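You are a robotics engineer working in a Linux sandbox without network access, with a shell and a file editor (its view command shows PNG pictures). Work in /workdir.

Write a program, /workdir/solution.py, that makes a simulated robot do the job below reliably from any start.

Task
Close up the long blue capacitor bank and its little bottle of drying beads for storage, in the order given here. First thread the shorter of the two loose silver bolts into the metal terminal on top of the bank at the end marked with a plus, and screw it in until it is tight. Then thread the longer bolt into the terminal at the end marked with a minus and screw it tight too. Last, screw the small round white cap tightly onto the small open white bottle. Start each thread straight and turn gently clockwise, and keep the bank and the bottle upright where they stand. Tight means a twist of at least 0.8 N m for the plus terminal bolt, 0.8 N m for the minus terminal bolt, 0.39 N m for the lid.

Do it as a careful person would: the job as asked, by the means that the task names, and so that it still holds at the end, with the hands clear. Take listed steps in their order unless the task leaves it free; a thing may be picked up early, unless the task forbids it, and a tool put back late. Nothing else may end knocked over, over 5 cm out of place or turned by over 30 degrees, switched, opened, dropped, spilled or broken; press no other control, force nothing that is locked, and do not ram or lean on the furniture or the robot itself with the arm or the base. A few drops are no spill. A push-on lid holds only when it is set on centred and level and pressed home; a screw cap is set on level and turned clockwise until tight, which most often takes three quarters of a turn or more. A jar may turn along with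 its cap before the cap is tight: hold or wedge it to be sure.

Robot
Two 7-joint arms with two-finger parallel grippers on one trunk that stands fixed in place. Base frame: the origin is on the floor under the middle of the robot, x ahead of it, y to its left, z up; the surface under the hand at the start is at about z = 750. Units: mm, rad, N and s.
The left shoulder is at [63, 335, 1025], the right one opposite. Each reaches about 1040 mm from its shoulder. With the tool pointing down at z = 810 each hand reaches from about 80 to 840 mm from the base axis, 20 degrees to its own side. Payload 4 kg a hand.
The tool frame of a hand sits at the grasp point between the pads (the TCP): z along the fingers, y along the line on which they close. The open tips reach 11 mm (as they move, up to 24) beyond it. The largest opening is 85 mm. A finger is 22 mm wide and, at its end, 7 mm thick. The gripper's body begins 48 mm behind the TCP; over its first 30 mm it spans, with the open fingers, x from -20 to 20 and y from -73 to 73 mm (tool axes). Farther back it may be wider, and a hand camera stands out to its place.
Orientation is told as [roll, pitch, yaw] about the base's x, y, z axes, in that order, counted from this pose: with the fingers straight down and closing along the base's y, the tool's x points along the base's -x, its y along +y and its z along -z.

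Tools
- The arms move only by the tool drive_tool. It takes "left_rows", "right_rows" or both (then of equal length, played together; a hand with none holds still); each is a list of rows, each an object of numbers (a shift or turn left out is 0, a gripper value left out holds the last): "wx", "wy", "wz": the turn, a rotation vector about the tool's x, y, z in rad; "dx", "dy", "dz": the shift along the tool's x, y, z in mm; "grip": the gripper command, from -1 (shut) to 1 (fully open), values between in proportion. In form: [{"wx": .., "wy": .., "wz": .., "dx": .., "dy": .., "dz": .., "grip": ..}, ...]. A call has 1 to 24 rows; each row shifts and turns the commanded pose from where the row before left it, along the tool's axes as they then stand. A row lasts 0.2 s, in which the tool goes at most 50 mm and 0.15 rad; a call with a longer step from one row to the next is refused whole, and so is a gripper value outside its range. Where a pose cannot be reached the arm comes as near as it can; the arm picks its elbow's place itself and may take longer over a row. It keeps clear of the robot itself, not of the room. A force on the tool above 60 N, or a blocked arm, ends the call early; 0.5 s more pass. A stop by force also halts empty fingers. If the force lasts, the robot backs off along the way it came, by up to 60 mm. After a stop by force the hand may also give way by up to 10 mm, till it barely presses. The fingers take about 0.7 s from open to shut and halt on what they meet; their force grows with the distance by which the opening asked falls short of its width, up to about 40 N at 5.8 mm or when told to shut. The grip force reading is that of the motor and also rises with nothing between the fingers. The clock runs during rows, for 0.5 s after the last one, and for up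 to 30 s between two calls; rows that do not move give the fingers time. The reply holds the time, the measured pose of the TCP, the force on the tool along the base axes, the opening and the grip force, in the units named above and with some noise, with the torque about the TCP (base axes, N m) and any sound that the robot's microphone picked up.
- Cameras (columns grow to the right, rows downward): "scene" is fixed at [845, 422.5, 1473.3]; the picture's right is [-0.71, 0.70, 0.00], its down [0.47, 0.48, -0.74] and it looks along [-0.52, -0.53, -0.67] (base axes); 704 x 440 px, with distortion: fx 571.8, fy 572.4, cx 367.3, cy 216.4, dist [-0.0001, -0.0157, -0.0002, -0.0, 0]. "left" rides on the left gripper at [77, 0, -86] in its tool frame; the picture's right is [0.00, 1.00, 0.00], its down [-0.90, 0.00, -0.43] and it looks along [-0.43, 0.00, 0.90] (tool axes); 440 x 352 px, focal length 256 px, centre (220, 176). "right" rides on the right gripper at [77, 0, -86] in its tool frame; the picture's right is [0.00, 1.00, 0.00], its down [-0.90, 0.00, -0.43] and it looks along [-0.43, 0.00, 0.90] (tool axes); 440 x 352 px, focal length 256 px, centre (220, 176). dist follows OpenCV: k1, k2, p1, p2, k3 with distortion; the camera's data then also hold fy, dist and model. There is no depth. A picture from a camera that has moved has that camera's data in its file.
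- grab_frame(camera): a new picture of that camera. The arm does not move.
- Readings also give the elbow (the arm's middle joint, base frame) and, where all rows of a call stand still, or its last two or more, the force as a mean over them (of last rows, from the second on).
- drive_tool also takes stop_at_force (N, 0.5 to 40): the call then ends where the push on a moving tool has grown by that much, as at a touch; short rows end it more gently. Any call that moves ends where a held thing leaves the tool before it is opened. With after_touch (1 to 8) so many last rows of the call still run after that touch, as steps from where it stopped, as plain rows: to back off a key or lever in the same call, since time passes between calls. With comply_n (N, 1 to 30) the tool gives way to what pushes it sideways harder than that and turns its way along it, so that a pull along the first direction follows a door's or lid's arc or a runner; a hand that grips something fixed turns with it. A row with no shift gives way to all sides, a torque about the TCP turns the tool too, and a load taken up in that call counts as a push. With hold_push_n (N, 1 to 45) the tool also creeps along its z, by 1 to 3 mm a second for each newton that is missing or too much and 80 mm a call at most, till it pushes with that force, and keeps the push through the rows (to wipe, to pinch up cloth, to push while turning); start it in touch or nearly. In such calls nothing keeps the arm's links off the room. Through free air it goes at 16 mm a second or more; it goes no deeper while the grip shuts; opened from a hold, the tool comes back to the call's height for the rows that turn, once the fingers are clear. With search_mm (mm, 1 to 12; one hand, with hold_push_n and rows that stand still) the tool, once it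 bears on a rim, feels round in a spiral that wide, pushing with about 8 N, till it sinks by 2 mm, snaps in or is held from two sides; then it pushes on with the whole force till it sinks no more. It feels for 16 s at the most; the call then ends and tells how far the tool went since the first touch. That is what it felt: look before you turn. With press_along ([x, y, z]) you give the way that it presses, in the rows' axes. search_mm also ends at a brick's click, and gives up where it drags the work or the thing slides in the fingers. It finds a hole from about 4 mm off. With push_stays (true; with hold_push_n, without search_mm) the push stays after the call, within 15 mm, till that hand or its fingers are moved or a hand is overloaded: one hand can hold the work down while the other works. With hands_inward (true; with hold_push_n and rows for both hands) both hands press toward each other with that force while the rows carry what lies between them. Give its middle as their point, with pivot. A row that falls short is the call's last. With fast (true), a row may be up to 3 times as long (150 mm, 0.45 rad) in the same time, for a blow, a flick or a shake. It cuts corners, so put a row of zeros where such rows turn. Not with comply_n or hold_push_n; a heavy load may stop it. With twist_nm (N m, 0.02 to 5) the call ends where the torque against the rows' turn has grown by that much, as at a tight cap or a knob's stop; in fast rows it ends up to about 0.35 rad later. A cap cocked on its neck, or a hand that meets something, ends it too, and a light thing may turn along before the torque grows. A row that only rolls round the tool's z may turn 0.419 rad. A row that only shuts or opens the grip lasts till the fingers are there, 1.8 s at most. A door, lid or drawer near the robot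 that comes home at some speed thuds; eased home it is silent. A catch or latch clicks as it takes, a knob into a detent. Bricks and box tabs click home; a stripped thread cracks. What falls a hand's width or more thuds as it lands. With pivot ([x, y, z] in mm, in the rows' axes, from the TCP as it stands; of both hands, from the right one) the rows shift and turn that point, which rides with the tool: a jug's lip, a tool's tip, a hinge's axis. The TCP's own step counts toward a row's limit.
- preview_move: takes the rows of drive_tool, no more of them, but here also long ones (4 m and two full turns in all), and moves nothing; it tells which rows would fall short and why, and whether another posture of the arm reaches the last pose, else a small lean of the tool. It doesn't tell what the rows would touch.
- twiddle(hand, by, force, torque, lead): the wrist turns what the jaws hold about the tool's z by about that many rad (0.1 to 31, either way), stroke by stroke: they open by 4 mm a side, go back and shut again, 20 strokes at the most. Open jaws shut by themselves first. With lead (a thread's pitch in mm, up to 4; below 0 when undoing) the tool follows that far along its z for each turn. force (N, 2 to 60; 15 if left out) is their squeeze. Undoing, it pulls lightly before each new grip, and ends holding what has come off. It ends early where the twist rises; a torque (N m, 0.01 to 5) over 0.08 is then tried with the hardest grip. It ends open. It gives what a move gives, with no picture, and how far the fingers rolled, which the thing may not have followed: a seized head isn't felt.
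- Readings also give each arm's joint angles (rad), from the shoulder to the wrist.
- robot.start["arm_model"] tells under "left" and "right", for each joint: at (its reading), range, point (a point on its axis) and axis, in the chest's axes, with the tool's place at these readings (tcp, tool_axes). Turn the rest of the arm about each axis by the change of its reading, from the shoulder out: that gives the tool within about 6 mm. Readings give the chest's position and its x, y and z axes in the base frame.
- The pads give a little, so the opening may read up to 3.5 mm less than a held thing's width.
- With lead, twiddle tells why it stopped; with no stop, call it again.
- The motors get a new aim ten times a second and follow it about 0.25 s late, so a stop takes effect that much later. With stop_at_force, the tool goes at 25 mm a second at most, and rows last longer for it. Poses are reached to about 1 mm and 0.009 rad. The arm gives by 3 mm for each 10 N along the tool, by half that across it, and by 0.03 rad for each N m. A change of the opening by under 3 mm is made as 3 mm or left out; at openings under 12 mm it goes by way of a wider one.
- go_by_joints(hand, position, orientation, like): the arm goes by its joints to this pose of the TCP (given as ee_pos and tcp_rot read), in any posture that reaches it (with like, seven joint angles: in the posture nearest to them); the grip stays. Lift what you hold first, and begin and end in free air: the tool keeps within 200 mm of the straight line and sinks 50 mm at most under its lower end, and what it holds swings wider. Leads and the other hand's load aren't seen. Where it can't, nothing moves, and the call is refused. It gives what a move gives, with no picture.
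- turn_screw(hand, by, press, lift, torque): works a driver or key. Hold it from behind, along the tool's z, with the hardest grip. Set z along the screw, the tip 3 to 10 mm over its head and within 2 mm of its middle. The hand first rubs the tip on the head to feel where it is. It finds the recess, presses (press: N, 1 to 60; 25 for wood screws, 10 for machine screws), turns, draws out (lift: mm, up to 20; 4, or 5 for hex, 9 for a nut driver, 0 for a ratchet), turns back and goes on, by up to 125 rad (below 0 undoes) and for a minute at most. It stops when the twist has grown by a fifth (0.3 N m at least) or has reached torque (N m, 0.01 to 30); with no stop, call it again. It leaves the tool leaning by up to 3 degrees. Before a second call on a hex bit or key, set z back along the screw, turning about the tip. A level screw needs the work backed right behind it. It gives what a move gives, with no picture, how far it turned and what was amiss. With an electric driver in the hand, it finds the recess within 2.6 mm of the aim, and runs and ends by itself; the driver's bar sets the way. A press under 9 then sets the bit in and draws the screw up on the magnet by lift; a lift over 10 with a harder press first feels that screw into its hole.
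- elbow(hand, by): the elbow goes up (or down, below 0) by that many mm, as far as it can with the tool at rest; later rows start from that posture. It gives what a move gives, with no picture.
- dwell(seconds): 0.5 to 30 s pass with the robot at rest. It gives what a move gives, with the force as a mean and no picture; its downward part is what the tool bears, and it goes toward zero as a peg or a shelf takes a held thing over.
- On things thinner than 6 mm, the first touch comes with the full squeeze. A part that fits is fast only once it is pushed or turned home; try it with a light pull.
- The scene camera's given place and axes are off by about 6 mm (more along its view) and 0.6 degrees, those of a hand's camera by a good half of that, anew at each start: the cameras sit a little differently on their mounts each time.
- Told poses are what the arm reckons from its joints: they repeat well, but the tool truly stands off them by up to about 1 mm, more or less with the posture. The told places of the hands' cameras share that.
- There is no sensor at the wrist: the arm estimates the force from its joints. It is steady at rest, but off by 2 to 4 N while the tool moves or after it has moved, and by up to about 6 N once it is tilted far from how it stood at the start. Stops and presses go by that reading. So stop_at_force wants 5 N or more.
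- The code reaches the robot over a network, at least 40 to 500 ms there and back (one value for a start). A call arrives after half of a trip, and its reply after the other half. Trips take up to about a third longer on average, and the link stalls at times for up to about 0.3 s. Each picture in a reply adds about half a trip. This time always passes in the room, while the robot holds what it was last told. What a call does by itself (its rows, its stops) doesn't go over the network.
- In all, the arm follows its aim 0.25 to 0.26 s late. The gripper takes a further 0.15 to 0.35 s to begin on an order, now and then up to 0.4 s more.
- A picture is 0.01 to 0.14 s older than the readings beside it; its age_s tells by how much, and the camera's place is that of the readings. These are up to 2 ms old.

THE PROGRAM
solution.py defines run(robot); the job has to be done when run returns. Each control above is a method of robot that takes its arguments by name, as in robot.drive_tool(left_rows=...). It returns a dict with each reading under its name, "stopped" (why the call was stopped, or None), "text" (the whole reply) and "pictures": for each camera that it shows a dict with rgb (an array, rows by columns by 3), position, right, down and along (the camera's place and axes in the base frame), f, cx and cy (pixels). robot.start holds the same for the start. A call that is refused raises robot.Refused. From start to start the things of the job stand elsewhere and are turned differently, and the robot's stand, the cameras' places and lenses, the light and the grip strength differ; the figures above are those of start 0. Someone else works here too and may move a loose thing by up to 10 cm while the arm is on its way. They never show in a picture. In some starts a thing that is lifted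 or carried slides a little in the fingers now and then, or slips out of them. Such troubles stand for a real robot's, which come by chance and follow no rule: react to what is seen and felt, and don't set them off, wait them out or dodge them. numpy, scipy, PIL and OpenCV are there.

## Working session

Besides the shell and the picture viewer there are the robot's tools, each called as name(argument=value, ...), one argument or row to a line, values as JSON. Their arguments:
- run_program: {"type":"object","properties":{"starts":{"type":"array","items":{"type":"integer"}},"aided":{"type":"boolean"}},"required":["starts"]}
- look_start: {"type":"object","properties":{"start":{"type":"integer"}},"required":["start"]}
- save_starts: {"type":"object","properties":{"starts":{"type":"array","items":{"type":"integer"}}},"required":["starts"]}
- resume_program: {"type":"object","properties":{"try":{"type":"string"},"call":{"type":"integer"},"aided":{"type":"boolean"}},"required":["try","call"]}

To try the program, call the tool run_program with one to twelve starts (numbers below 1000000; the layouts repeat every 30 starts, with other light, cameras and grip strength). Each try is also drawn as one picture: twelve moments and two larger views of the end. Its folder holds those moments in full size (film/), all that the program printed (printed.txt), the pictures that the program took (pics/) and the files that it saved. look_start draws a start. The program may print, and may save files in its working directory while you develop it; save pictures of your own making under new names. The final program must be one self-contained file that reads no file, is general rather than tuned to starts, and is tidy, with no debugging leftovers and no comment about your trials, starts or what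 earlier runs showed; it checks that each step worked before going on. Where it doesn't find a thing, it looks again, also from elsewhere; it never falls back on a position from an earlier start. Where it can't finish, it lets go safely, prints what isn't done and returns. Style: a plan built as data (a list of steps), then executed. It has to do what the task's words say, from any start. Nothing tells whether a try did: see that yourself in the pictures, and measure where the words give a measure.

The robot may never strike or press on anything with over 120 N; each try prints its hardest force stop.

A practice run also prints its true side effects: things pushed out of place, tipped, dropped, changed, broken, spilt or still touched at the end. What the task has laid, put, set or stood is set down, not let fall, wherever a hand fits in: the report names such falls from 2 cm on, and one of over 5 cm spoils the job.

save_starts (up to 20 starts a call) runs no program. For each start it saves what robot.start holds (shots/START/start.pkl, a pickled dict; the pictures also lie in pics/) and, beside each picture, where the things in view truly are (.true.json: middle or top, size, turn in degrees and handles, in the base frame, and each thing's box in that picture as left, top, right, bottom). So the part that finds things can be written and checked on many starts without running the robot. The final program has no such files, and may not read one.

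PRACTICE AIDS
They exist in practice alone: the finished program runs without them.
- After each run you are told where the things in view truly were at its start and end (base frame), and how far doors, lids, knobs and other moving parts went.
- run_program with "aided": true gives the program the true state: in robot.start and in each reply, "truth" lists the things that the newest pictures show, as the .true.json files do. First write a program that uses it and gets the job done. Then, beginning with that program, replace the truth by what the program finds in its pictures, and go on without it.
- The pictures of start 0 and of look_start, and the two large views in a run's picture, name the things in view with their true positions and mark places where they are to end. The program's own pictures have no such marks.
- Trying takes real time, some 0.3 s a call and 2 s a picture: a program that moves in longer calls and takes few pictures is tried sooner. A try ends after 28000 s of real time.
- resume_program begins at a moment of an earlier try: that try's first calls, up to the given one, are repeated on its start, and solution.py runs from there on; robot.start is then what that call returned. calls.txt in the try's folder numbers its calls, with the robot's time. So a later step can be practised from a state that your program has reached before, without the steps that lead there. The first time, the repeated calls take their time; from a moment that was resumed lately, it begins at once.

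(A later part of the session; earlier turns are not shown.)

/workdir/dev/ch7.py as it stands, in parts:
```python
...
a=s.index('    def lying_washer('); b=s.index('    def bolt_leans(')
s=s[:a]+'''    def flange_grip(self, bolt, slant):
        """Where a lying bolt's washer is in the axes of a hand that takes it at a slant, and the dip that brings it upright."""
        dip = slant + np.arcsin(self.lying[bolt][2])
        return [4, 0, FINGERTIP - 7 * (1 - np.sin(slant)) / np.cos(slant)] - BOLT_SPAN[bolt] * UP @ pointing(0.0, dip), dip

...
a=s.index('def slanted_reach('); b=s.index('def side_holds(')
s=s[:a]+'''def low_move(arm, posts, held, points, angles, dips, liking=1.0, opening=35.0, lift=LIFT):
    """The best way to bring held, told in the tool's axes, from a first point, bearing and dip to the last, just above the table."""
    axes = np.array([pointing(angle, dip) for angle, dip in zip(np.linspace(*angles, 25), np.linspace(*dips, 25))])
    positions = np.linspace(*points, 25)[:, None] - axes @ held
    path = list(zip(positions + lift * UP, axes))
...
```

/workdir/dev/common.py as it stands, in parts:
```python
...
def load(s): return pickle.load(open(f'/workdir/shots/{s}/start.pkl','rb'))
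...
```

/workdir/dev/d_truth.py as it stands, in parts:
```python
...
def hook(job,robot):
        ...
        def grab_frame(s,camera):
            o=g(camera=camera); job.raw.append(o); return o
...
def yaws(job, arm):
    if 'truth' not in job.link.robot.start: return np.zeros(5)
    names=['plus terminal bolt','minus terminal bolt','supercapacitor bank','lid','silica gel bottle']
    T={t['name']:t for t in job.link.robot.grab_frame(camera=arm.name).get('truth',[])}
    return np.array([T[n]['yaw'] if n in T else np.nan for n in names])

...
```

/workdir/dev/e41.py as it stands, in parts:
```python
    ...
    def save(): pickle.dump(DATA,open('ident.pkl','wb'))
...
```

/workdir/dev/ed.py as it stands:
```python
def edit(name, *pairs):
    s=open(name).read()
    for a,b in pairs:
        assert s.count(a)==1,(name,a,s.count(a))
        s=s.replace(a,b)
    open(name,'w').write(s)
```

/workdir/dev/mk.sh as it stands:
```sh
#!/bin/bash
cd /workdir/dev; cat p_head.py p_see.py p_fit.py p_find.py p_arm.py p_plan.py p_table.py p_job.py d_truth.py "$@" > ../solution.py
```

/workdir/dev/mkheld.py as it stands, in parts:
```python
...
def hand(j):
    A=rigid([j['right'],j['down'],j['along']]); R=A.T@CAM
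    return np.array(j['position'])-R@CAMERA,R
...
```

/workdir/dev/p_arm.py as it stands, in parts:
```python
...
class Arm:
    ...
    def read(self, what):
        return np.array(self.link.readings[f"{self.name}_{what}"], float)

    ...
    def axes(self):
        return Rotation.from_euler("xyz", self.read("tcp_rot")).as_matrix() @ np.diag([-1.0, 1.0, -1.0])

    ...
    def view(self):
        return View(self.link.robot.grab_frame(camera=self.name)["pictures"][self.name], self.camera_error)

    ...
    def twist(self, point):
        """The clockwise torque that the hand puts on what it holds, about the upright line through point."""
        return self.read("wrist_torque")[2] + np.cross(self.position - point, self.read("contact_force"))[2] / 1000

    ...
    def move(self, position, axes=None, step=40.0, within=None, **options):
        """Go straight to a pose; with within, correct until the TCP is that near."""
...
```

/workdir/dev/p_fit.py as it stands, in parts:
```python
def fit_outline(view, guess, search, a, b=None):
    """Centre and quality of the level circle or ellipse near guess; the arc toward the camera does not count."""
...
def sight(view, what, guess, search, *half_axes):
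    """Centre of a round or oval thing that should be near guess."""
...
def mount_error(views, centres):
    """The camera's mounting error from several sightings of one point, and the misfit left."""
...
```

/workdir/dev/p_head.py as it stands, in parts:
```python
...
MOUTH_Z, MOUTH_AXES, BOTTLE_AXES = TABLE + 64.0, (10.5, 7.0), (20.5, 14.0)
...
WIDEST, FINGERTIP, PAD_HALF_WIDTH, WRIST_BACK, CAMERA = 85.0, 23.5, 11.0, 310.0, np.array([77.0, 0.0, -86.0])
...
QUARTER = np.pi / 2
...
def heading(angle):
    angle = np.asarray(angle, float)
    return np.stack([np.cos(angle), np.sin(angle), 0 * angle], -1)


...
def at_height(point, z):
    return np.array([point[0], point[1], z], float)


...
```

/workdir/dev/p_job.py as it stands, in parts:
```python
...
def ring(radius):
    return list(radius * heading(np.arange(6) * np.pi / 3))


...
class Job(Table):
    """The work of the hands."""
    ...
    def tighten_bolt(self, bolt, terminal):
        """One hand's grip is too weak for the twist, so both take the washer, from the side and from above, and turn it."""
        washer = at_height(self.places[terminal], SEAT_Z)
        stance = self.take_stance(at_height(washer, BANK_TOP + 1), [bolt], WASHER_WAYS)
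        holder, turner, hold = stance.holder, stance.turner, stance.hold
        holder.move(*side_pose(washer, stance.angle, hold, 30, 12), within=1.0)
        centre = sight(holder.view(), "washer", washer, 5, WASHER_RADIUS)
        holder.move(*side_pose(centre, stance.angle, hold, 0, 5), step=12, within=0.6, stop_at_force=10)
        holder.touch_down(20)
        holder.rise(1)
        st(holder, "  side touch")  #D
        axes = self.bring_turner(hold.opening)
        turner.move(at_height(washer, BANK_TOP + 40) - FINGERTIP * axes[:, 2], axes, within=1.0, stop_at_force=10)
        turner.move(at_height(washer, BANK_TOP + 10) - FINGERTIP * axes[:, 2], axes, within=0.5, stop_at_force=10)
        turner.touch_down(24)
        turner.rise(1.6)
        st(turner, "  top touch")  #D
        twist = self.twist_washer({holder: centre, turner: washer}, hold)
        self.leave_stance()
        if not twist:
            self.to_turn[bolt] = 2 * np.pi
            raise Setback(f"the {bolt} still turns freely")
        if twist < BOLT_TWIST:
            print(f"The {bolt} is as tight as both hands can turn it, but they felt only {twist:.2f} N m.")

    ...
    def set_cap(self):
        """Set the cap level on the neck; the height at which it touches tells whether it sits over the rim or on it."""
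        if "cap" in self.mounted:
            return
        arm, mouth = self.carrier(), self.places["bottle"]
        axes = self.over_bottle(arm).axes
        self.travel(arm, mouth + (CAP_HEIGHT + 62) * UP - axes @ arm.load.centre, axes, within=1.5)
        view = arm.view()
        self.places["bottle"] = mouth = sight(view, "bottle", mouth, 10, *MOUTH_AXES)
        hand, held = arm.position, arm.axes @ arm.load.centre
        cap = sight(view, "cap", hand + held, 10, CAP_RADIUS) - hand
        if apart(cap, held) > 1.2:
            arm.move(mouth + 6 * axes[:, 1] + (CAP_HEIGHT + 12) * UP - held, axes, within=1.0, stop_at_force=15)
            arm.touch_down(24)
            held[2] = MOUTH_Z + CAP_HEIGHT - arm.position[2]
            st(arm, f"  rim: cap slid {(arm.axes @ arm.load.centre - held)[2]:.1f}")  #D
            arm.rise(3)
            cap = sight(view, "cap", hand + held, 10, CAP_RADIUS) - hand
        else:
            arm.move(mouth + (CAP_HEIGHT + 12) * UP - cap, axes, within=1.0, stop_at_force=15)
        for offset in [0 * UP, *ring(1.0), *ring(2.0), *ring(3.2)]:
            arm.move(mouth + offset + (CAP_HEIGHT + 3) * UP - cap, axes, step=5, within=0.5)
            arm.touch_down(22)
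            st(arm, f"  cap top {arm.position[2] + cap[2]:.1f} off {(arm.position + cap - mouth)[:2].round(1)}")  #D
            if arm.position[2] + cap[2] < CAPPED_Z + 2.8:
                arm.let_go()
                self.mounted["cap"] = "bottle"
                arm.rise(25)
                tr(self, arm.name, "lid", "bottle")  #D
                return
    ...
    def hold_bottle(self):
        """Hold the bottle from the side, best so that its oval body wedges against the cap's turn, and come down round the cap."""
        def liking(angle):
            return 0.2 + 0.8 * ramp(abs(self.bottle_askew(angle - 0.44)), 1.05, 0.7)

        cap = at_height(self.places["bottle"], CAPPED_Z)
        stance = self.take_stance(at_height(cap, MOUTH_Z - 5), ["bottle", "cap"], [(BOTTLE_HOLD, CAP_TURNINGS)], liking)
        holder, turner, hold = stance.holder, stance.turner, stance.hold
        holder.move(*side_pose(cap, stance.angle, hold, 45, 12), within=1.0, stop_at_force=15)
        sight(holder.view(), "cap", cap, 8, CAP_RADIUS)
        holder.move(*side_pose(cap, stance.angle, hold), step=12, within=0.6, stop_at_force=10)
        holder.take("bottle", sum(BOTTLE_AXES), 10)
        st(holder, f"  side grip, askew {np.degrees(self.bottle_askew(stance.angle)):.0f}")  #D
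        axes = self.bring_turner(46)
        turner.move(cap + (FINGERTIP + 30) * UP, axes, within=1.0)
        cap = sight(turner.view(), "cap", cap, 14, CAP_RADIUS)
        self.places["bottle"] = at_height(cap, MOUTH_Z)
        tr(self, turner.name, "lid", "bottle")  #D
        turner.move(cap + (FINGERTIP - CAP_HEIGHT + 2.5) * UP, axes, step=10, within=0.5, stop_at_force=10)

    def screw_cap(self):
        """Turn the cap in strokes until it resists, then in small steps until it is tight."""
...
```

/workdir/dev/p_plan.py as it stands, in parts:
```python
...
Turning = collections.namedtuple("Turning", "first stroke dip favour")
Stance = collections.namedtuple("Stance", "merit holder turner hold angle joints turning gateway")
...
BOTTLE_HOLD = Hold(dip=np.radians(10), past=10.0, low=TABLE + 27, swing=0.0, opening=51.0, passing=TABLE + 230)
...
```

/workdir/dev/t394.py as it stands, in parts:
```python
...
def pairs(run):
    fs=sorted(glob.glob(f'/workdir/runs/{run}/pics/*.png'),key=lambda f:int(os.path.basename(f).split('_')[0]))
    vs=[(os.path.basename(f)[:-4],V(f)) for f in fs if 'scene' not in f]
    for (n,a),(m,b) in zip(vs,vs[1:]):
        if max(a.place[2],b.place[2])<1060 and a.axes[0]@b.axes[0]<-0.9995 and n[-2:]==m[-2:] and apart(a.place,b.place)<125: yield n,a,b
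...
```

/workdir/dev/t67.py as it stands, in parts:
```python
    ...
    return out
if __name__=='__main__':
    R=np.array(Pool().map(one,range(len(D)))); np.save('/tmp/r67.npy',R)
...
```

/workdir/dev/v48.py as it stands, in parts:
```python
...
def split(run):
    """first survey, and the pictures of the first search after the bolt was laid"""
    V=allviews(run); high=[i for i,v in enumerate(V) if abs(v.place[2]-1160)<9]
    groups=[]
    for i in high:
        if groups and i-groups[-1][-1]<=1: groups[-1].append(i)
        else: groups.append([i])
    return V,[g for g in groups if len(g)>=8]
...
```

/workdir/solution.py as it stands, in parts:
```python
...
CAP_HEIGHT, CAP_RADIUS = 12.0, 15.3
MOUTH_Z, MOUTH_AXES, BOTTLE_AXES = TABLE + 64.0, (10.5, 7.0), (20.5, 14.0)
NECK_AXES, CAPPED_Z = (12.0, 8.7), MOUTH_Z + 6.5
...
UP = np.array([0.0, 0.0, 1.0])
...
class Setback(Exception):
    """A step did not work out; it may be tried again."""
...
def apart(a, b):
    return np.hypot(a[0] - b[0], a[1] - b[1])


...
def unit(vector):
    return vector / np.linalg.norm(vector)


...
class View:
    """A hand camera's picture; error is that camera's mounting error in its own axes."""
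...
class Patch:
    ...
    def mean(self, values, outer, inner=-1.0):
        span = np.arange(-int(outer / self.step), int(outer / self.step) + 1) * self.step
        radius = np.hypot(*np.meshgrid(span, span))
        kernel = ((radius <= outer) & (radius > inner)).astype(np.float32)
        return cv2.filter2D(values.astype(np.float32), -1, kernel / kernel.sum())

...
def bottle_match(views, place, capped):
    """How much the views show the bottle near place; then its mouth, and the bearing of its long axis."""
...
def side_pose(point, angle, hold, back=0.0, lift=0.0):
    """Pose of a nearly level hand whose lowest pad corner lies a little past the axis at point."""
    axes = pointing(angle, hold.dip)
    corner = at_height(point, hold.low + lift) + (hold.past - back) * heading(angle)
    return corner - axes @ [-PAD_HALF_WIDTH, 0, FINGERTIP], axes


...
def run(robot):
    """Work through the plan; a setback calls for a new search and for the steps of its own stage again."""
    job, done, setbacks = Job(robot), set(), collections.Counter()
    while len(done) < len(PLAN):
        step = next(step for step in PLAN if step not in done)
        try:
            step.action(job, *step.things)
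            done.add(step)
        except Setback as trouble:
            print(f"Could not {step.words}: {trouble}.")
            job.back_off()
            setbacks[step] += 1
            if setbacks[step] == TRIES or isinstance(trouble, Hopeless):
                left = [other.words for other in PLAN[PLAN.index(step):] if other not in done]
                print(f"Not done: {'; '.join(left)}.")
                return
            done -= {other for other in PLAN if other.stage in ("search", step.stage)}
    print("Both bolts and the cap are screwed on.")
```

```bash
cd /workdir/dev; cat d_truth.py | head -60; cat > e85.py <<'EOF'


def run(robot):
    job=Job(robot); hook(job,robot)
    h,t=sorted(job.arms,key=lambda a:abs(a.axes[2,2]))
    mouth=at_height(t.position,MOUTH_Z); job.places['bottle']=mouth
    corner=h.position+h.axes@[-PAD_HALF_WIDTH,0,FINGERTIP]
    print('corner past', (corner-mouth)@heading(h.angle), 'side', (corner-mouth)@heading(h.angle+QUARTER),'angle',np.degrees(h.angle),'opening',h.opening, h.read('grasp_force'))
    job.stance=Stance(1,h,t,BOTTLE_HOLD,h.angle,None,Turning(0,QUARTER,QUARTER,1),None),mouth
    def truth():
        r=robot.grab_frame(camera=h.name)
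        print('   ',[(x['name'][:8],x.get('middle'),x.get('turn',x.get('turn_deg'))) for x in r.get('truth',[]) if x['name'] in('lid','silica gel bottle')], yaws(job,t)[3:])
    truth()
    old=job.turn_stepwise
    def ts(c,g,steps,enough=np.inf):
        L=[]
        def g2():
            L.append((int(100*t.twist(mouth)),int(100*h.twist(mouth)),h.opening,t.opening)); return g()
        r=old(c,g2,steps,enough); print('steps',np.round(r,2)); print(L); print('F',t.read('contact_force'),h.read('contact_force')); truth(); return r
    job.turn_stepwise=ts
    job.square_bottle=job.leave_stance=lambda:None
    try: job.screw_cap()
    except Setback as e: print(e, h.opening)
    truth()
EOF
./mk.sh e85.py
```

```text
import pickle
LOG=open('log.txt','w') if __name__!='lib' else None
def truth_places(job):
    T={}
    for t in job.link.robot.start.get('truth',[]): T[t['name']]=t
    for o in job.raw:
        for t in o.get('truth',[]): T[t['name']]=t
    b=T['supercapacitor bank']; u=heading(np.radians(b['yaw'])); c=np.array(b['centre'])
    job.places={'plus':at_height(c-159.2*u,893),'minus':at_height(c+166.8*u,893),'short bolt':at_height(T['plus terminal bolt']['centre'],759.3),'long bolt':at_height(T['minus terminal bolt']['centre'],759.3),'cap':at_height(T['lid']['centre'],762),'bottle':at_height(T['silica gel bottle']['centre'],814)}
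    return T
def hook(job,robot):
    job.raw=[]; g=robot.grab_frame
    class P:
        def __getattr__(s,k): return getattr(robot,k)
        def grab_frame(s,camera):
            o=g(camera=camera); job.raw.append(o); return o
    job.link.robot=P()
    c=job.link.call; f=open('trace.txt','w')
    def call(tool,**k):
        try: o=c(tool,**k)
        except Setback as e: print('REFUSED',tool,k if tool!='drive_tool' else '',str(e)[:400],file=f,flush=True); raise
        for h in ('left','right'):
            if h+'_rows' in k or k.get('hand')==h:
                print(o['t'],tool[:5],h[0],len(k.get(h+'_rows',[])),o[h+'_ee_pos'],np.round(np.degrees(o[h+'_tcp_rot'])).astype(int).tolist(),np.round(o[h+'_joint angles'],1).tolist(),'el',np.round(o[h+'_elbow']).astype(int).tolist(),'F',o[h+'_contact_force'],o[h+'_opening'],(o['stopped'] or '')[:90],extra(o) or '',file=f,flush=True)
        return o
    job.link.call=call
def st(arm,tag): say(tag,arm.position,'yaw',np.degrees(arm.read('tcp_rot')),'F',arm.read('contact_force'),'T',arm.read('wrist_torque'),arm.opening,(arm.link.readings['stopped'] or '')[:20], extra(arm.link.readings))
def extra(o): return [l for l in o['text'].split('\n') if l and not l.startswith(('stops so far','left_','right_','chest','t:','left joints allow','right joints allow','stopped'))]
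def tr(job,cam,*names):
    o=job.link.robot.grab_frame(camera=cam)
    for t in o.get('truth',[]):
        if any(n in t['name'] for n in names): say('      truth',t['name'],t['centre'],t.get('yaw'),t.get('tilt'))
def verbose(job,*arms):
    c=job.link.call
    def call(tool,**k):
        o=c(tool,**k)
        for a in arms: st(a,'    . '+a.name[0])
        return o
    job.link.call=call

def say(*a):
    print(*[np.round(x, 2).tolist() if isinstance(x, np.ndarray) else round(float(x), 2) if isinstance(x, float) else x for x in a], file=LOG, flush=True)
def yaws(job, arm):
    if 'truth' not in job.link.robot.start: return np.zeros(5)
    names=['plus terminal bolt','minus terminal bolt','supercapacitor bank','lid','silica gel bottle']
    T={t['name']:t for t in job.link.robot.grab_frame(camera=arm.name).get('truth',[])}
    return np.array([T[n]['yaw'] if n in T else np.nan for n in names])

SHOTS=[]
def keep(job,arm,label,**more):
    o=job.link.robot.grab_frame(camera=arm.name); p=dict(o['pictures'][arm.name])
    p['png']=cv2.imencode('.png',np.asarray(p.pop('rgb')))[1]
    T={t['name']:t for t in o.get('truth',[])}
    SHOTS.append(dict(label=label,picture=p,error=arm.camera_error,position=arm.position,axes=arm.axes,truth=T,arm=arm.name,centre=arm.load and arm.load.centre,**more))
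    pickle.dump(SHOTS,open('data.pkl','wb'))
    return T
```

resume_program(
  try="104_start411",
  call=699,
  aided=true,
)

```text
start 411: the program ran to its end; ended at 1553 s after 46 calls; force stops 0; side effects: gel bottle is still touched; gel bottle/cap is still touched; picture: runs/105_start411/film.png
truly, at the start (base frame, mm): supercapacitor bank middle [555.0, -84.0, 821.0], turned 112.0 degrees; silica gel bottle middle [379.0, 286.0, 782.0], turned -144.0 degrees; plus terminal bolt middle [380.0, -130.0, 776.0], turned 90.0 degrees; minus terminal bolt middle [380.0, 30.0, 784.0], turned 90.0 degrees; plus terminal nut middle [380.0, -130.0, 765.0], turned to 90.0 degrees (shut 0.0, open 7862.0); plus terminal washer middle [380.0, -130.0, 758.0], slid to -0.2 (shut 0.0, open 27.0); minus terminal nut middle [380.0, 30.0, 765.0], turned to 90.0 degrees (shut 0.0, open 12470.0); minus terminal washer middle [380.0, 30.0, 758.0], slid to -0.2 (shut 0.0, open 43.0); lid middle [370.0, 170.0, 756.0], turned 90.0 degrees; insulating tape middle [620.0, 200.0, 759.0], turned 90.0 degrees
truly, at the end (base frame, mm): supercapacitor bank middle [555.0, -84.0, 821.0], turned 111.0 degrees; silica gel bottle middle [388.0, 316.0, 785.0], turned -126.0 degrees; lid middle [386.0, 307.0, 813.0], turned -86.0 degrees; insulating tape middle [620.0, 200.0, 759.0], turned 90.0 degrees; minus terminal washer middle [493.0, 71.0, 894.0], slid to -0.1 (shut 0.0, open 43.0); minus terminal nut middle [493.0, 71.0, 900.0], turned to 90.0 degrees (shut 0.0, open 12470.0); minus terminal bolt middle [493.0, 71.0, 919.0], turned -163.0 degrees; steel parts dish middle [650.0, 395.0, 771.0], turned 90.0 degrees; pen pot middle [595.0, 620.0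, 799.0], turned 90.0 degrees
truly, parts that move: plus terminal nut turns from 0 (shut) to 7862 (open) degrees: 90 at the start, 90 to 90 on the way, 90 at the end; plus terminal washer slides from 0 (shut) to 27 (open) mm: -0.2 at the start, -0.2 to -0 on the way, -0.1 at the end; minus terminal nut turns from 0 (shut) to 12470 (open) degrees: 90 at the start, 90 to 90 on the way, 90 at the end; minus terminal washer slides from 0 (shut) to 43 (open) mm: -0.2 at the start, -0.2 to 0 on the way, -0.1 at the end; disc case lid turns from 0 (shut) to 175 (open) degrees: -0 at the start, -0 to -0 on the way, -0 at the end; black probe-end clip lever turns from 0 (shut) to 38 (open) degrees: 3.1 at the start, 3.1 to 3.1 on the way, 3.1 at the end; red probe-end clip lever turns from 0 (shut) to 38 (open) degrees: 3.4 at the start, 3.4 to 3.4 on the way, 3.4 at the end; multimeter range dial turns from 0 (shut) to 180 (open) degrees: 54 at the start, 54 to 54 on the way, 54 at the end
corner past -5.12621005248393 side 1.797521773818704 angle 84.08686509510021 opening 27.8 37.6
    [('silica g', None, None), ('lid', None, None)] [ 176. -114.]
steps [0.3  0.24 0.2  0.16 0.17 0.28]
[(19, -51, 27.8, 47.4), (11, -49, 27.8, 47.4), (6, -47, 27.8, 47.4), (1, -44, 27.8, 47.4), (1, -46, 27.8, 47.4), (18, -46, 27.8, 47.4)]
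F [-1.4  0.5 -0.9] [-2.   2.   1.4]
    [('silica g', None, None), ('lid', None, None)] [ 176. -114.]
a hand was stopped while it tightened 0.0
    [('silica g', None, None), ('lid', None, None)] [ -86. -126.]
```

```bash
cd /workdir/dev; ./final.sh >/dev/null; grep -v '#D' p_fit.py | sed -n '/^def fit_outline/,/^def mount_error/p' | head -80; grep -v '#D' p_job.py | sed -n '/^def ring/,/def hover/p'; cat > t411.py <<'EOF'
import sys,json; sys.path.insert(0,'/workdir')
from solution import *
from PIL import Image
def pic(d,k):
    p=json.load(open(f'/workdir/runs/{d}/pics/{k}.json')); p['rgb']=np.array(Image.open(f'/workdir/runs/{d}/pics/{k}.png').convert('RGB')); return p
d='104_start411'
err={}
for h,ks in (('left',[36,39,41,44,46]),('right',[51,54,56,59,61])):
    pass
import glob,os
def calib(ks,h,cap):
    V=[View(pic(d,f'{k:03d}_{h}')) for k in ks]; C=[sight(v,'cap',cap,25,CAP_RADIUS) for v in V]; e,c,m=mount_error(V,C); print(h,c.round(1),m); return e
cap0=np.array([370,170,762.])
err['left']=calib([66,69,71,74,76,78],'left',cap0); err['right']=calib([83,86,88,91,93,95],'right',cap0)
V=lambda k,h:View(pic(d,f'{k}_{h}'),err[h])
print('bottle',bottle_match([V(638,'left'),V(640,'left')],np.array([379,286,814.]),False))
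v=V(653,'left'); print('mouth',fit_outline(v,np.array([379,286,814.]),10,*MOUTH_AXES))
p=v.picture; y=np.array(p['right']); z=-0.43*np.array(p['down'])+0.9*np.array(p['along']); z=np.array([0,0,-1.]); x=np.cross(y,z); hand=np.array(p['position'])-77*x+86*z
print('hand',hand.round(1),x.round(2))
for dz in (-8,-10,-12,-14): 
    c,q=fit_outline(v,hand+dz*UP,10,CAP_RADIUS); print(dz,((c-hand)@x).round(1),((c-hand)@y).round(1),round(q,2))
print('741',fit_outline(V(741,'right'),np.array([379,286,CAPPED_Z]),8,CAP_RADIUS),fit_outline(V(741,'right'),np.array([379,286,CAPPED_Z]),25,CAP_RADIUS),CAPPED_Z)
print('748',fit_outline(V(748,'left'),np.array([379,286,CAPPED_Z]),14,CAP_RADIUS),fit_outline(V(748,'left'),np.array([379,286,CAPPED_Z]),25,CAP_RADIUS))
EOF
python3 t411.py
```

```text
def fit_outline(view, guess, search, a, b=None):
    """Centre and quality of the level circle or ellipse near guess; the arc toward the camera does not count."""
    patch = Patch(view, guess, search + a + 6, 0.4)
    near = np.linalg.norm(patch.points - guess, axis=-1) <= search
    angles = np.arange(12) * np.pi / 12 if b else [0.0]
    scores = np.array([patch.outline(a, b, angle) * near for angle in angles])
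    best = np.unravel_index(scores.argmax(), scores.shape)
    centre, angle, grown = patch.points[best[1:]].copy(), angles[best[0]], 0.0
    t = np.linspace(0, 2 * np.pi, 120, endpoint=False)
    for reach in (1.8, 1.2):
        rim = np.c_[a * np.cos(t), (b or a) * np.sin(t), 0 * t] @ turn(angle * UP).T
        normal = heading(angle + np.arctan2(a * np.sin(t), (b or a) * np.cos(t)))
        offsets = grown + np.linspace(-reach, reach, 41) * patch.pixel
        profile = view.colours(centre + rim[:, None] + normal[:, None] * offsets[:, None])
        slope = np.linalg.norm(np.gradient(cv2.GaussianBlur(profile, (0, 0), 3, sigmaY=1), axis=1), axis=-1)
        edge = slope.argmax(1)
        hidden = normal @ (view.place - centre) > 0.12 * (view.place[2] - centre[2]) + 0.25 * apart(view.place, centre)
        used = (edge > 3) & (edge < 37) & ~hidden
        if used.sum() < 20:
            return centre, 0.0
        model = np.c_[normal[:, :2], np.ones(len(t)), np.cross(rim, normal)[:, 2]][used]
        prior = np.array([0.0, 0.0, 1.0, 1.0])
        fit = least_squares(lambda x: np.r_[model @ x - offsets[edge[used]], prior * x],
                            np.zeros(4), loss="cauchy", f_scale=0.2 * patch.pixel)
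        centre[:2] += fit.x[:2]
        grown, angle = fit.x[2], angle + fit.x[3]
    agreeing = (abs(fit.fun[:-4]) < 0.35 * patch.pixel).sum() / (~hidden).sum()
    return centre, agreeing * ramp(scores.max(), 0.1, 0.25)


def sight(view, what, guess, search, *half_axes):
    """Centre of a round or oval thing that should be near guess."""
    centre, quality = fit_outline(view, guess, search, *half_axes)
    if quality < 0.3:
        raise Setback(f"the {what} is not where it was")
    return centre


def mount_error(views, centres):
def ring(radius):
    return list(radius * heading(np.arange(6) * np.pi / 3))


def held_swing(arm, view, forward):
    """The turn by which the bolt in a hand has left the upright; forward is the camera's side of it."""
    span = BOLT_SPAN[arm.load.name]
    return bolt_swing(view, arm.position + arm.axes @ arm.load.centre + span * UP, span + 0.8, forward)


class Job(Table):
    """The work of the hands."""

    def __init__(self, robot):
        super().__init__(robot)
        self.stance, self.lean, self.to_turn = None, None, {}

    def carrier(self):
        return next(arm for arm in self.arms if arm.load)

    def reach(self, arm, name, *how):
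        """The best way for an arm to reach down to a thing; a way that comes near the clutter counts for less."""
        clear, close = (reach_down(arm, self.posts(without), self.places[name], *how) for without in ([name], [name, "clutter"]))
        return max(clear, close._replace(merit=0.1 * close.merit), key=by_score)

    def pick(self, name, locate, width, hanging, reach):
        """Take a thing from above; locate(view, guess, search) tells where it is, twice on the way down."""
        arm, axes, place = reach.arm, reach.axes, self.places[name]
        self.park(self.other(arm))
        arm.grip(width + 17)
        self.travel(arm, place + reach.offset + (reach.depth + 47) * UP, axes, within=1.5)
        place = locate(arm.view(), place, 14)
        arm.move(place + reach.offset + (reach.depth + 15) * UP, axes, within=0.5)
        self.places[name] = place = locate(arm.view(), place, 4)
        arm.move(place + reach.offset, axes, step=5, within=0.5, stop_at_force=10)
        arm.take(name, width)
        arm.load = Load(name, width, hanging, (self.places.pop(name), axes), (place - arm.position) @ arm.axes, np.eye(3))
        arm.rise(LIFT)
        arm.check_load()

    def hover(self, arm):
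left [369.9 170.  762. ] 0.18890491909604634
right [369.9 170.6 762. ] 0.2639947774533198
bottle (np.float64(0.5014636568704617), array([378.86472899, 285.91952094, 814.        ]), np.float64(0.6283185307179586))
mouth (array([380.64366658, 287.05907304, 814.        ]), np.float64(0.4605263157894737))
hand [378.9 286.2 902.6] [ 0.99 -0.15  0.  ]
-8 1.3 0.7 0.69
-10 -0.3 0.7 0.89
-12 -1.8 0.7 0.89
-14 -3.3 0.7 0.89
741 (array([373.40173986, 293.00766185, 820.5       ]), np.float64(0.8904109589041096)) (array([373.39351584, 292.96467783, 820.5       ]), np.float64(0.9452054794520548)) 820.5
748 (array([374.888465  , 293.65788166, 820.5       ]), np.float64(0.153456100076437)) (array([382.90081984, 301.30377448, 820.5       ]), np.float64(0.7625))
```

```bash
cd /workdir/dev; cat > t412.py <<'EOF'
import sys,json,glob,os,itertools; sys.path.insert(0,'/workdir')
from solution import *
from PIL import Image
from multiprocessing import Pool
def pic(d,k):
    p=json.load(open(f'{d}/pics/{k}.json')); p['rgb']=np.array(Image.open(f'{d}/pics/{k}.png').convert('RGB')); return p
def one(d):
  try:
    if 'Both bolts' not in open(d+'/printed.txt').read(): return None
    ks=sorted([os.path.basename(f)[:-4] for f in glob.glob(d+'/pics/*.png') if 'scene' not in f],key=lambda k:int(k.split('_')[0]))
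    G=[list(g) for _,g in itertools.groupby(ks[2:],key=lambda k:k.split('_')[1])]
    six=[g for g in G if len(g)==6][:2]; err={}
    for g in six:
        V=[View(pic(d,k)) for k in g]; cap=at_height(np.mean([v.place for v in V],0),762.)
        e,c,m=mount_error(V,[sight(v,'cap',cap,25,CAP_RADIUS) for v in V]); err[g[0].split('_')[1]]=e
    vh,vt=[View(pic(d,k),err[k.split('_')[1]]) for k in ks[-2:]]
    p=vt.picture; y=np.array(p['right']); y[2]=0; z=np.array([0,0,-1.]); x=np.cross(y,z)
    p0=pic(d,'000_'+ks[-1].split('_')[1])
    aim=at_height(vt.place-77*x,CAPPED_Z)
    u=unit(at_height(np.array(vh.picture['along']),0)); w=np.cross(UP,u)
    a,qa=fit_outline(vh,aim,15,CAP_RADIUS); b,qb=fit_outline(vt,aim,18,CAP_RADIUS)
    return d[-3:],'holder',round((a-aim)@u,1),round((a-aim)@w,1),round(qa,2),'turner',round((b-aim)@u,1),round((b-aim)@w,1),round(qb,2)
  except Exception as e: return d[-3:],repr(e)[:50]
if __name__=='__main__':
    D=sorted(glob.glob('/workdir/runs/10[34]_*')+glob.glob('/workdir/runs/097_*')+[d for d in glob.glob('/workdir/runs/09[0-6]_*') if 366<=int(d[-3:])<390])
    with Pool(6) as P:
        for r in P.map(one,D):
            if r: print(*r)
EOF
timeout 120 python3 t412.py; ls ../runs/104_start403/pics | grep png | sort -n | tr '\n' ' ' | sed 's/.png//g;s/_left/l/g;s/_right/r/g' | cut -c1-1500; awk '$4=="grab_frame" && $2>300 && $2<1300 {printf "%s:%d ", $1,$2}' ../runs/104_start403/calls.txt
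```

```text
367 Setback('the cap is not where it was')
371 Setback('the cap is not where it was')
372 holder 1.2 2.5 0.68 turner 0.3 1.6 0.55
378 Setback('the cap is not where it was')
379 Setback('the cap is not where it was')
380 holder 2.6 0.2 0.99 turner 3.5 1.6 0.86
381 holder 3.9 -0.6 0.76 turner 4.6 0.4 0.92
382 holder -0.4 9.2 0.96 turner 1.5 7.0 0.81
383 holder 1.5 0.4 0.96 turner 2.6 1.6 0.81
384 Setback('the cap is not where it was')
385 holder -7.0 -2.4 0.86 turner -3.2 1.5 0.94
386 holder 4.7 1.0 0.99 turner 8.7 4.3 0.91
388 holder -3.2 0.2 0.99 turner -1.4 -1.8 0.92
389 Setback('the cap is not where it was')
390 holder -3.3 -1.1 0.97 turner -0.5 -0.7 0.82
391 holder -0.8 0.9 1.0 turner -0.2 1.6 0.94
392 holder 0.8 -0.2 0.97 turner 2.3 0.2 0.94
393 holder 0.7 1.9 1.0 turner 2.2 6.1 0.84
394 holder -0.9 -2.9 0.92 turner -0.5 -2.6 0.85
395 KeyError('right')
396 holder 1.8 -0.8 0.7 turner 5.0 -4.9 0.91
397 Setback('the cap is not where it was')
398 holder -0.6 -0.4 0.86 turner 1.4 0.7 0.85
399 holder -1.7 -1.3 0.67 turner -1.7 -0.5 0.96
400 Setback('the cap is not where it was')
401 Setback('the cap is not where it was')
402 holder -3.2 -2.7 0.97 turner -0.9 -1.3 0.92
404 Setback('the cap is not where it was')
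405 holder 3.8 2.6 0.89 turner 4.0 1.5 0.9
406 Setback('the cap is not where it was')
407 Setback('the cap is not where it was')
408 holder -0.8 0.4 0.89 turner -0.7 0.3 0.92
409 holder -5.5 0.2 0.97 turner -1.9 1.9 0.85
410 holder -4.4 0.8 0.97 turner -2.9 -2.8 0.94
412 holder -0.6 2.3 1.0 turner -1.9 1.2 0.91
413 holder -2.6 0.8 0.89 turner -1.0 0.5 0.89
414 Setback('the cap is not where it was')
000l 000r 000_scene 006l 009l 011l 014l 016l 021r 024r 026r 029r 031r 037l 039l 042l 045l 047l 049l 056r 058r 060r 064r 066r 068r 071r 073r 077r 080r 085l 088l 093r 095r 098r 100r 103r 105r 109r 114r 127l 129l 131l 133l 136l 141r 143r 146r 148r 150r 155l 157l 162r 164r 167r 170r 173r 175r 180r 184r 203l 205l 207l 210l 212l 217r 219r 221r 223r 225r 231l 233l 239r 241r 245r 248r 251r 253r 272r 282r 284r 286r 288r 292r 297r 311l 313l 316l 318l 320l 325r 327r 329r 331r 333r 338l 340l 344r 346r 348r 350r 353r 358r 363r 365r 367r 369r 374r 378r 382r 384r 387r 389r 392r 394r 399l 401l 403l 405l 407l 411r 413r 415r 417r 419r 425l 427l 431r 433r 435r 437r 440r 444r 448r 450r 454r 456r 459r 461r 465r 468r 472r 474r 478l 480l 482l 484l 486l 490r 492r 494r 496r 498r 504l 506l 510r 512r 514r 516r 519r 523r 528r 530r 535r 540r 544l 546l 550r 552r 556r 558r 562l 564l 566l 568l 570l 574r 576r 578r 580r 582r 587l 589l 593r 595r 597r 599r 602r 606r 611r 614r 619r 624r 627r 631r 634r 636r 640l 642l 644l 646l 648l 652r 654r 657r 659r 661r 665l 667l 671r 673r 675r 677r 680r 684r 690r 692r 696r 698r 701r 703r 707r 709r 712r 714r 716r 718r 723l 725l 727l 729l 731l 735r 737r 739r 741r 743r 747l 749l 753r 755r 757r 760r 763r 767r 770r 772r 774r 776r 779r 781r 783r 785r 791r 796r 799r 801r 806l 808l 810l 812l 814l 818r 820r 822r 824r 826r 830l 832l 836r 838r 840r 842r 845r 850r 855r 857r 860r 862r 865r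 867r 871r 874r 877r 879r 881r 883r 
79:308 81:314 85:321 89:325 101:347 103:351 105:355 107:358 109:362 114:374 116:378 118:382 120:385 122:389 126:422 128:429 132:451 134:457 137:465 139:472 142:476 144:483 148:517 152:527 169:609 171:614 173:618 175:620 177:624 182:636 184:640 186:644 188:647 190:651 195:681 197:688 202:711 204:717 208:747 210:753 213:767 215:774 232:855 242:878 244:884 246:891 248:898 251:904 256:910 270:937 272:941 274:945 276:948 278:952 283:963 285:967 287:971 289:974 291:978 295:1018 297:1025 301:1043 303:1050 305:1053 307:1059 310:1064 314:1073 319:1098 321:1104 323:1113 325:1120 329:1131 333:1140 337:1151 339:1158 342:1166 344:1172 347:1180 349:1186 353:1201 355:1205 357:1209 359:1212 361:1216 365:1225 367:1229 369:1233 371:1236 373:1240 378:1269 380:1276 384:1293 
```

```bash
cd /workdir; python3 -c "
from PIL import Image, ImageDraw
n=['297_right','325_right','329_right','338_left','340_left','344_right','346_right','348_right','350_right','353_right','358_right','363_right']
m=Image.new('RGB',(1760,1056))
for i,k in enumerate(n):
    im=Image.open(f'runs/104_start403/pics/{k}.png').convert('RGB'); ImageDraw.Draw(im).text((4,4),k,fill='yellow'); m.paste(im,(i%4*440,i//4*352))
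m.save('dev/m403.png')"; cd dev; grep -v '#D' p_find.py | sed -n '/^def fresh_spots/,/^def other_things/p'
```

```text
def fresh_spots(was_free, views, near):
    """Points of the table that were bare and are no longer; first those with bare table all round and close to near."""
    patch, free, seen = bare_table(views)
    score = patch.mean(was_free & seen & (1 - free), 20) * (0.3 + patch.mean(free, 58, 44))
    return distinct([(height / (200 + apart(place, near)), place) for height, place in patch.peaks(score, 0.15)], 40)


def other_things(views, bare):
```

View /workdir/dev/m403.png

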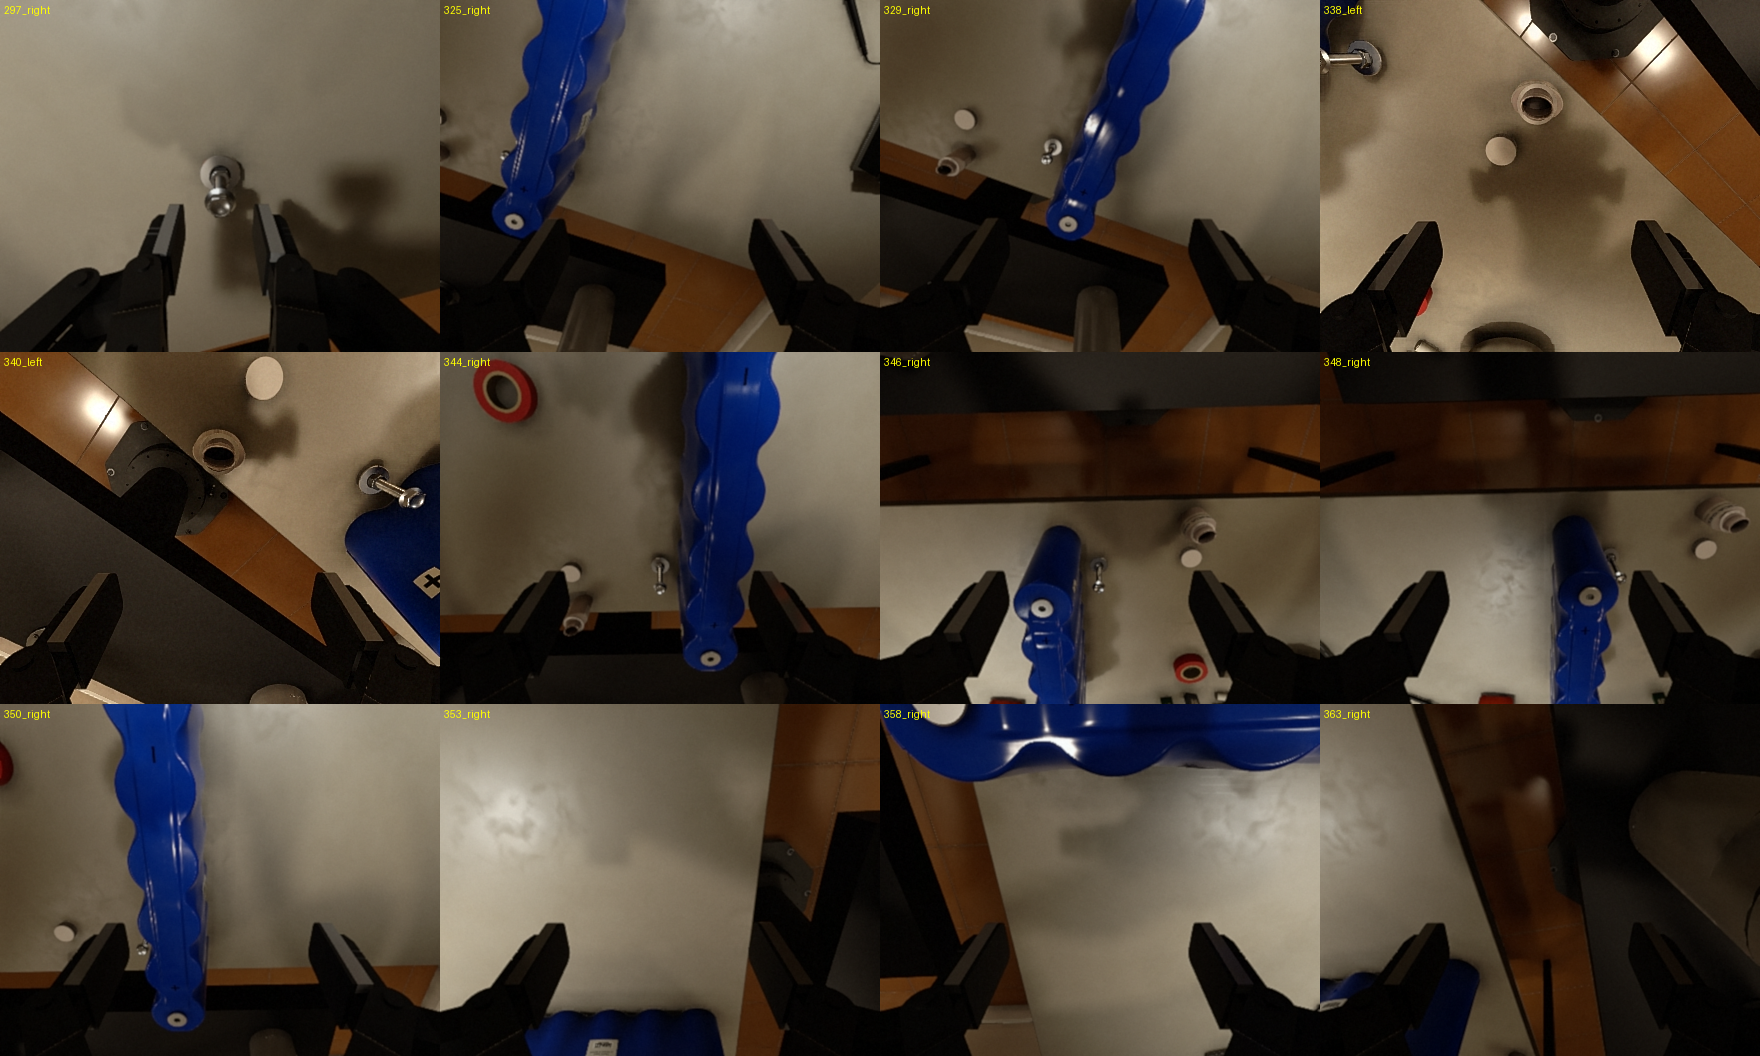

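```bash
cd /workdir/dev; python3 - <<'EOF'
from ed import edit
edit('p_job.py',
("""        self.places["bottle"] = mouth = sight(view, "bottle", mouth, 10, *MOUTH_AXES)
""","""        earlier, mouth = mouth, sight(view, "bottle", mouth, 10, *MOUTH_AXES)
        self.places["bottle"], guesses = mouth, [0 * UP]
        if 1.0 < apart(earlier, mouth) < 4.0:
            guesses.append(earlier - mouth)
"""),
("""        for offset in [0 * UP, *ring(1.0), *ring(2.0), *ring(3.2)]:
            arm.move(mouth + offset + (CAP_HEIGHT""","""        for offset in guesses + ring(1.0) + ring(2.0) + ring(3.2):
            arm.move(mouth + offset + (CAP_HEIGHT"""),
("""        holder, turner, hold = stance.holder, stance.turner, stance.hold
        holder.move(*side_pose(cap, stance.angle, hold, 45, 12), within=1.0, stop_at_force=15)
        sight(holder.view(), "cap", cap, 8, CAP_RADIUS)
""","""        holder, turner, hold, ahead = stance.holder, stance.turner, stance.hold, heading(stance.angle)
        holder.move(*side_pose(cap, stance.angle, hold, 45, 12), within=1.0, stop_at_force=15)
        seen = sight(holder.view(), "cap", cap, 8, CAP_RADIUS)
        cap = seen + max(0.0, (cap - seen) @ ahead) * ahead  # of both distances the greater gives the safer grip
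        holder.move(*side_pose(cap, stance.angle, hold, 45, 12), stop_at_force=15)
"""),
("""        cap = sight(turner.view(), "cap", cap, 14, CAP_RADIUS)
        self.places["bottle"] = at_height(cap, MOUTH_Z)
""","""        gripped, cap = cap, sight(turner.view(), "cap", cap, 14, CAP_RADIUS)
        self.places["bottle"] = at_height(cap, MOUTH_Z)
        if (cap - gripped) @ ahead > 0.7 * hold.past:
            raise Setback("the bottle has slid out to the fingertips")
"""))
EOF
./final.sh; diff bak11/solution_103.py ../solution.py; grep -v '#D' p_arm.py | sed -n '/def rows_to/,/def glide/p'; grep -n -A3 "^def heading\|^def apart\|^def at_height" ../solution.py
```

```text
unused name origin
unused name righting
undefined set()
1684 lines; longest 143 over 130: 17
1532c1532,1535
<         self.places["bottle"] = mouth = sight(view, "bottle", mouth, 10, *MOUTH_AXES)
---
>         earlier, mouth = mouth, sight(view, "bottle", mouth, 10, *MOUTH_AXES)
>         self.places["bottle"], guesses = mouth, [0 * UP]
>         if 1.0 < apart(earlier, mouth) < 4.0:
>             guesses.append(earlier - mouth)
1543c1546
<         for offset in [0 * UP, *ring(1.0), *ring(2.0), *ring(3.2)]:
---
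>         for offset in guesses + ring(1.0) + ring(2.0) + ring(3.2):
1565c1568
<         holder, turner, hold = stance.holder, stance.turner, stance.hold
---
>         holder, turner, hold, ahead = stance.holder, stance.turner, stance.hold, heading(stance.angle)
1567c1570,1572
<         sight(holder.view(), "cap", cap, 8, CAP_RADIUS)
---
>         seen = sight(holder.view(), "cap", cap, 8, CAP_RADIUS)
>         cap = seen + max(0.0, (cap - seen) @ ahead) * ahead  # of both distances the greater gives the safer grip
>         holder.move(*side_pose(cap, stance.angle, hold, 45, 12), stop_at_force=15)
1572c1577
<         cap = sight(turner.view(), "cap", cap, 14, CAP_RADIUS)
---
>         gripped, cap = cap, sight(turner.view(), "cap", cap, 14, CAP_RADIUS)
1573a1579,1580
>         if (cap - gripped) @ ahead > 0.7 * hold.past:
>             raise Setback("the bottle has slid out to the fingertips")
    def rows_to(self, position, axes, step=40.0):
        """Rows for a straight move; the wrist rolls the way that its last joint allows."""
        start, now = self.position, self.axes
        change = now.T @ axes
        roll = np.arctan2(change[1, 0] - change[0, 1], change[0, 0] + change[1, 1])
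        swing = turn_of(change @ turn(-roll * UP))
        last = self.read("joint angles")[6] + self.spin * (roll - now[2, 2] * wrap(self.facing(position) - self.facing(start)))
        roll += self.spin * (wrap(last) - last)
        count = int(max(np.linalg.norm(position - start) / step, np.hypot(roll, np.linalg.norm(swing)) / 0.14)) + 1
        path = [now @ turn(swing * i / count) @ turn(roll * UP * i / count) for i in range(count + 1)]
        return [row(a.T @ (position - start) / count, turn_of(a.T @ b)) for a, b in zip(path, path[1:])]

    def rows_about(self, point, angle, sink=0.0, step=0.14):
        """Rows that turn the tool clockwise about the upright line through point."""
        count = int(abs(angle) / step) + 1
        offset = self.position - point
        shift = turn(-angle / count * UP) @ offset - offset - sink / count * UP
        return [row(shift @ self.axes, -angle / count * UP @ self.axes)] * count

    def drive(self, rows, **options):
        return self.link.drive({self: rows}, **options)

    def turn_about(self, point, angle, sink=0.0, **options):
        """Turn clockwise about the upright line through point; gives how far the hand got."""
        before = self.angle
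        self.drive(self.rows_about(point, angle, sink), **options)
        return wrap(before - self.angle - angle / 2) + angle / 2

    def move(self, position, axes=None, step=40.0, within=None, **options):
        """Go straight to a pose; with within, correct until the TCP is that near."""
        axes = self.axes if axes is None else axes
        for _ in range(4):
            if self.drive(self.rows_to(position, axes, step) + [{}], **options):
                raise Setback(f"the {self.name} hand was {self.link.readings['stopped']}")
            miss = np.linalg.norm(self.position - position)
            if miss < (within or 4.0):
                break
        if miss > 8:
            raise OutOfReach(f"the {self.name} hand cannot reach {np.round(position)}")

    def glide(self, path):
60:def heading(angle):
61-    angle = np.asarray(angle, float)
62-    return np.stack([np.cos(angle), np.sin(angle), 0 * angle], -1)
63-
--
69:def at_height(point, z):
70-    return np.array([point[0], point[1], z], float)
71-
72-
73:def apart(a, b):
74-    return np.hypot(a[0] - b[0], a[1] - b[1])
75-
76-
```

```bash
cd /workdir/dev; mkdir -p bak12; cp p_*.py bak12/; cp ../solution.py bak12/solution_106.py; python3 -c "
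import sys; sys.path.insert(0,'/workdir'); import solution; print(len(solution.PLAN))"; grep -c "#D\|open(\|truth" ../solution.py
```

```text
24
0
```

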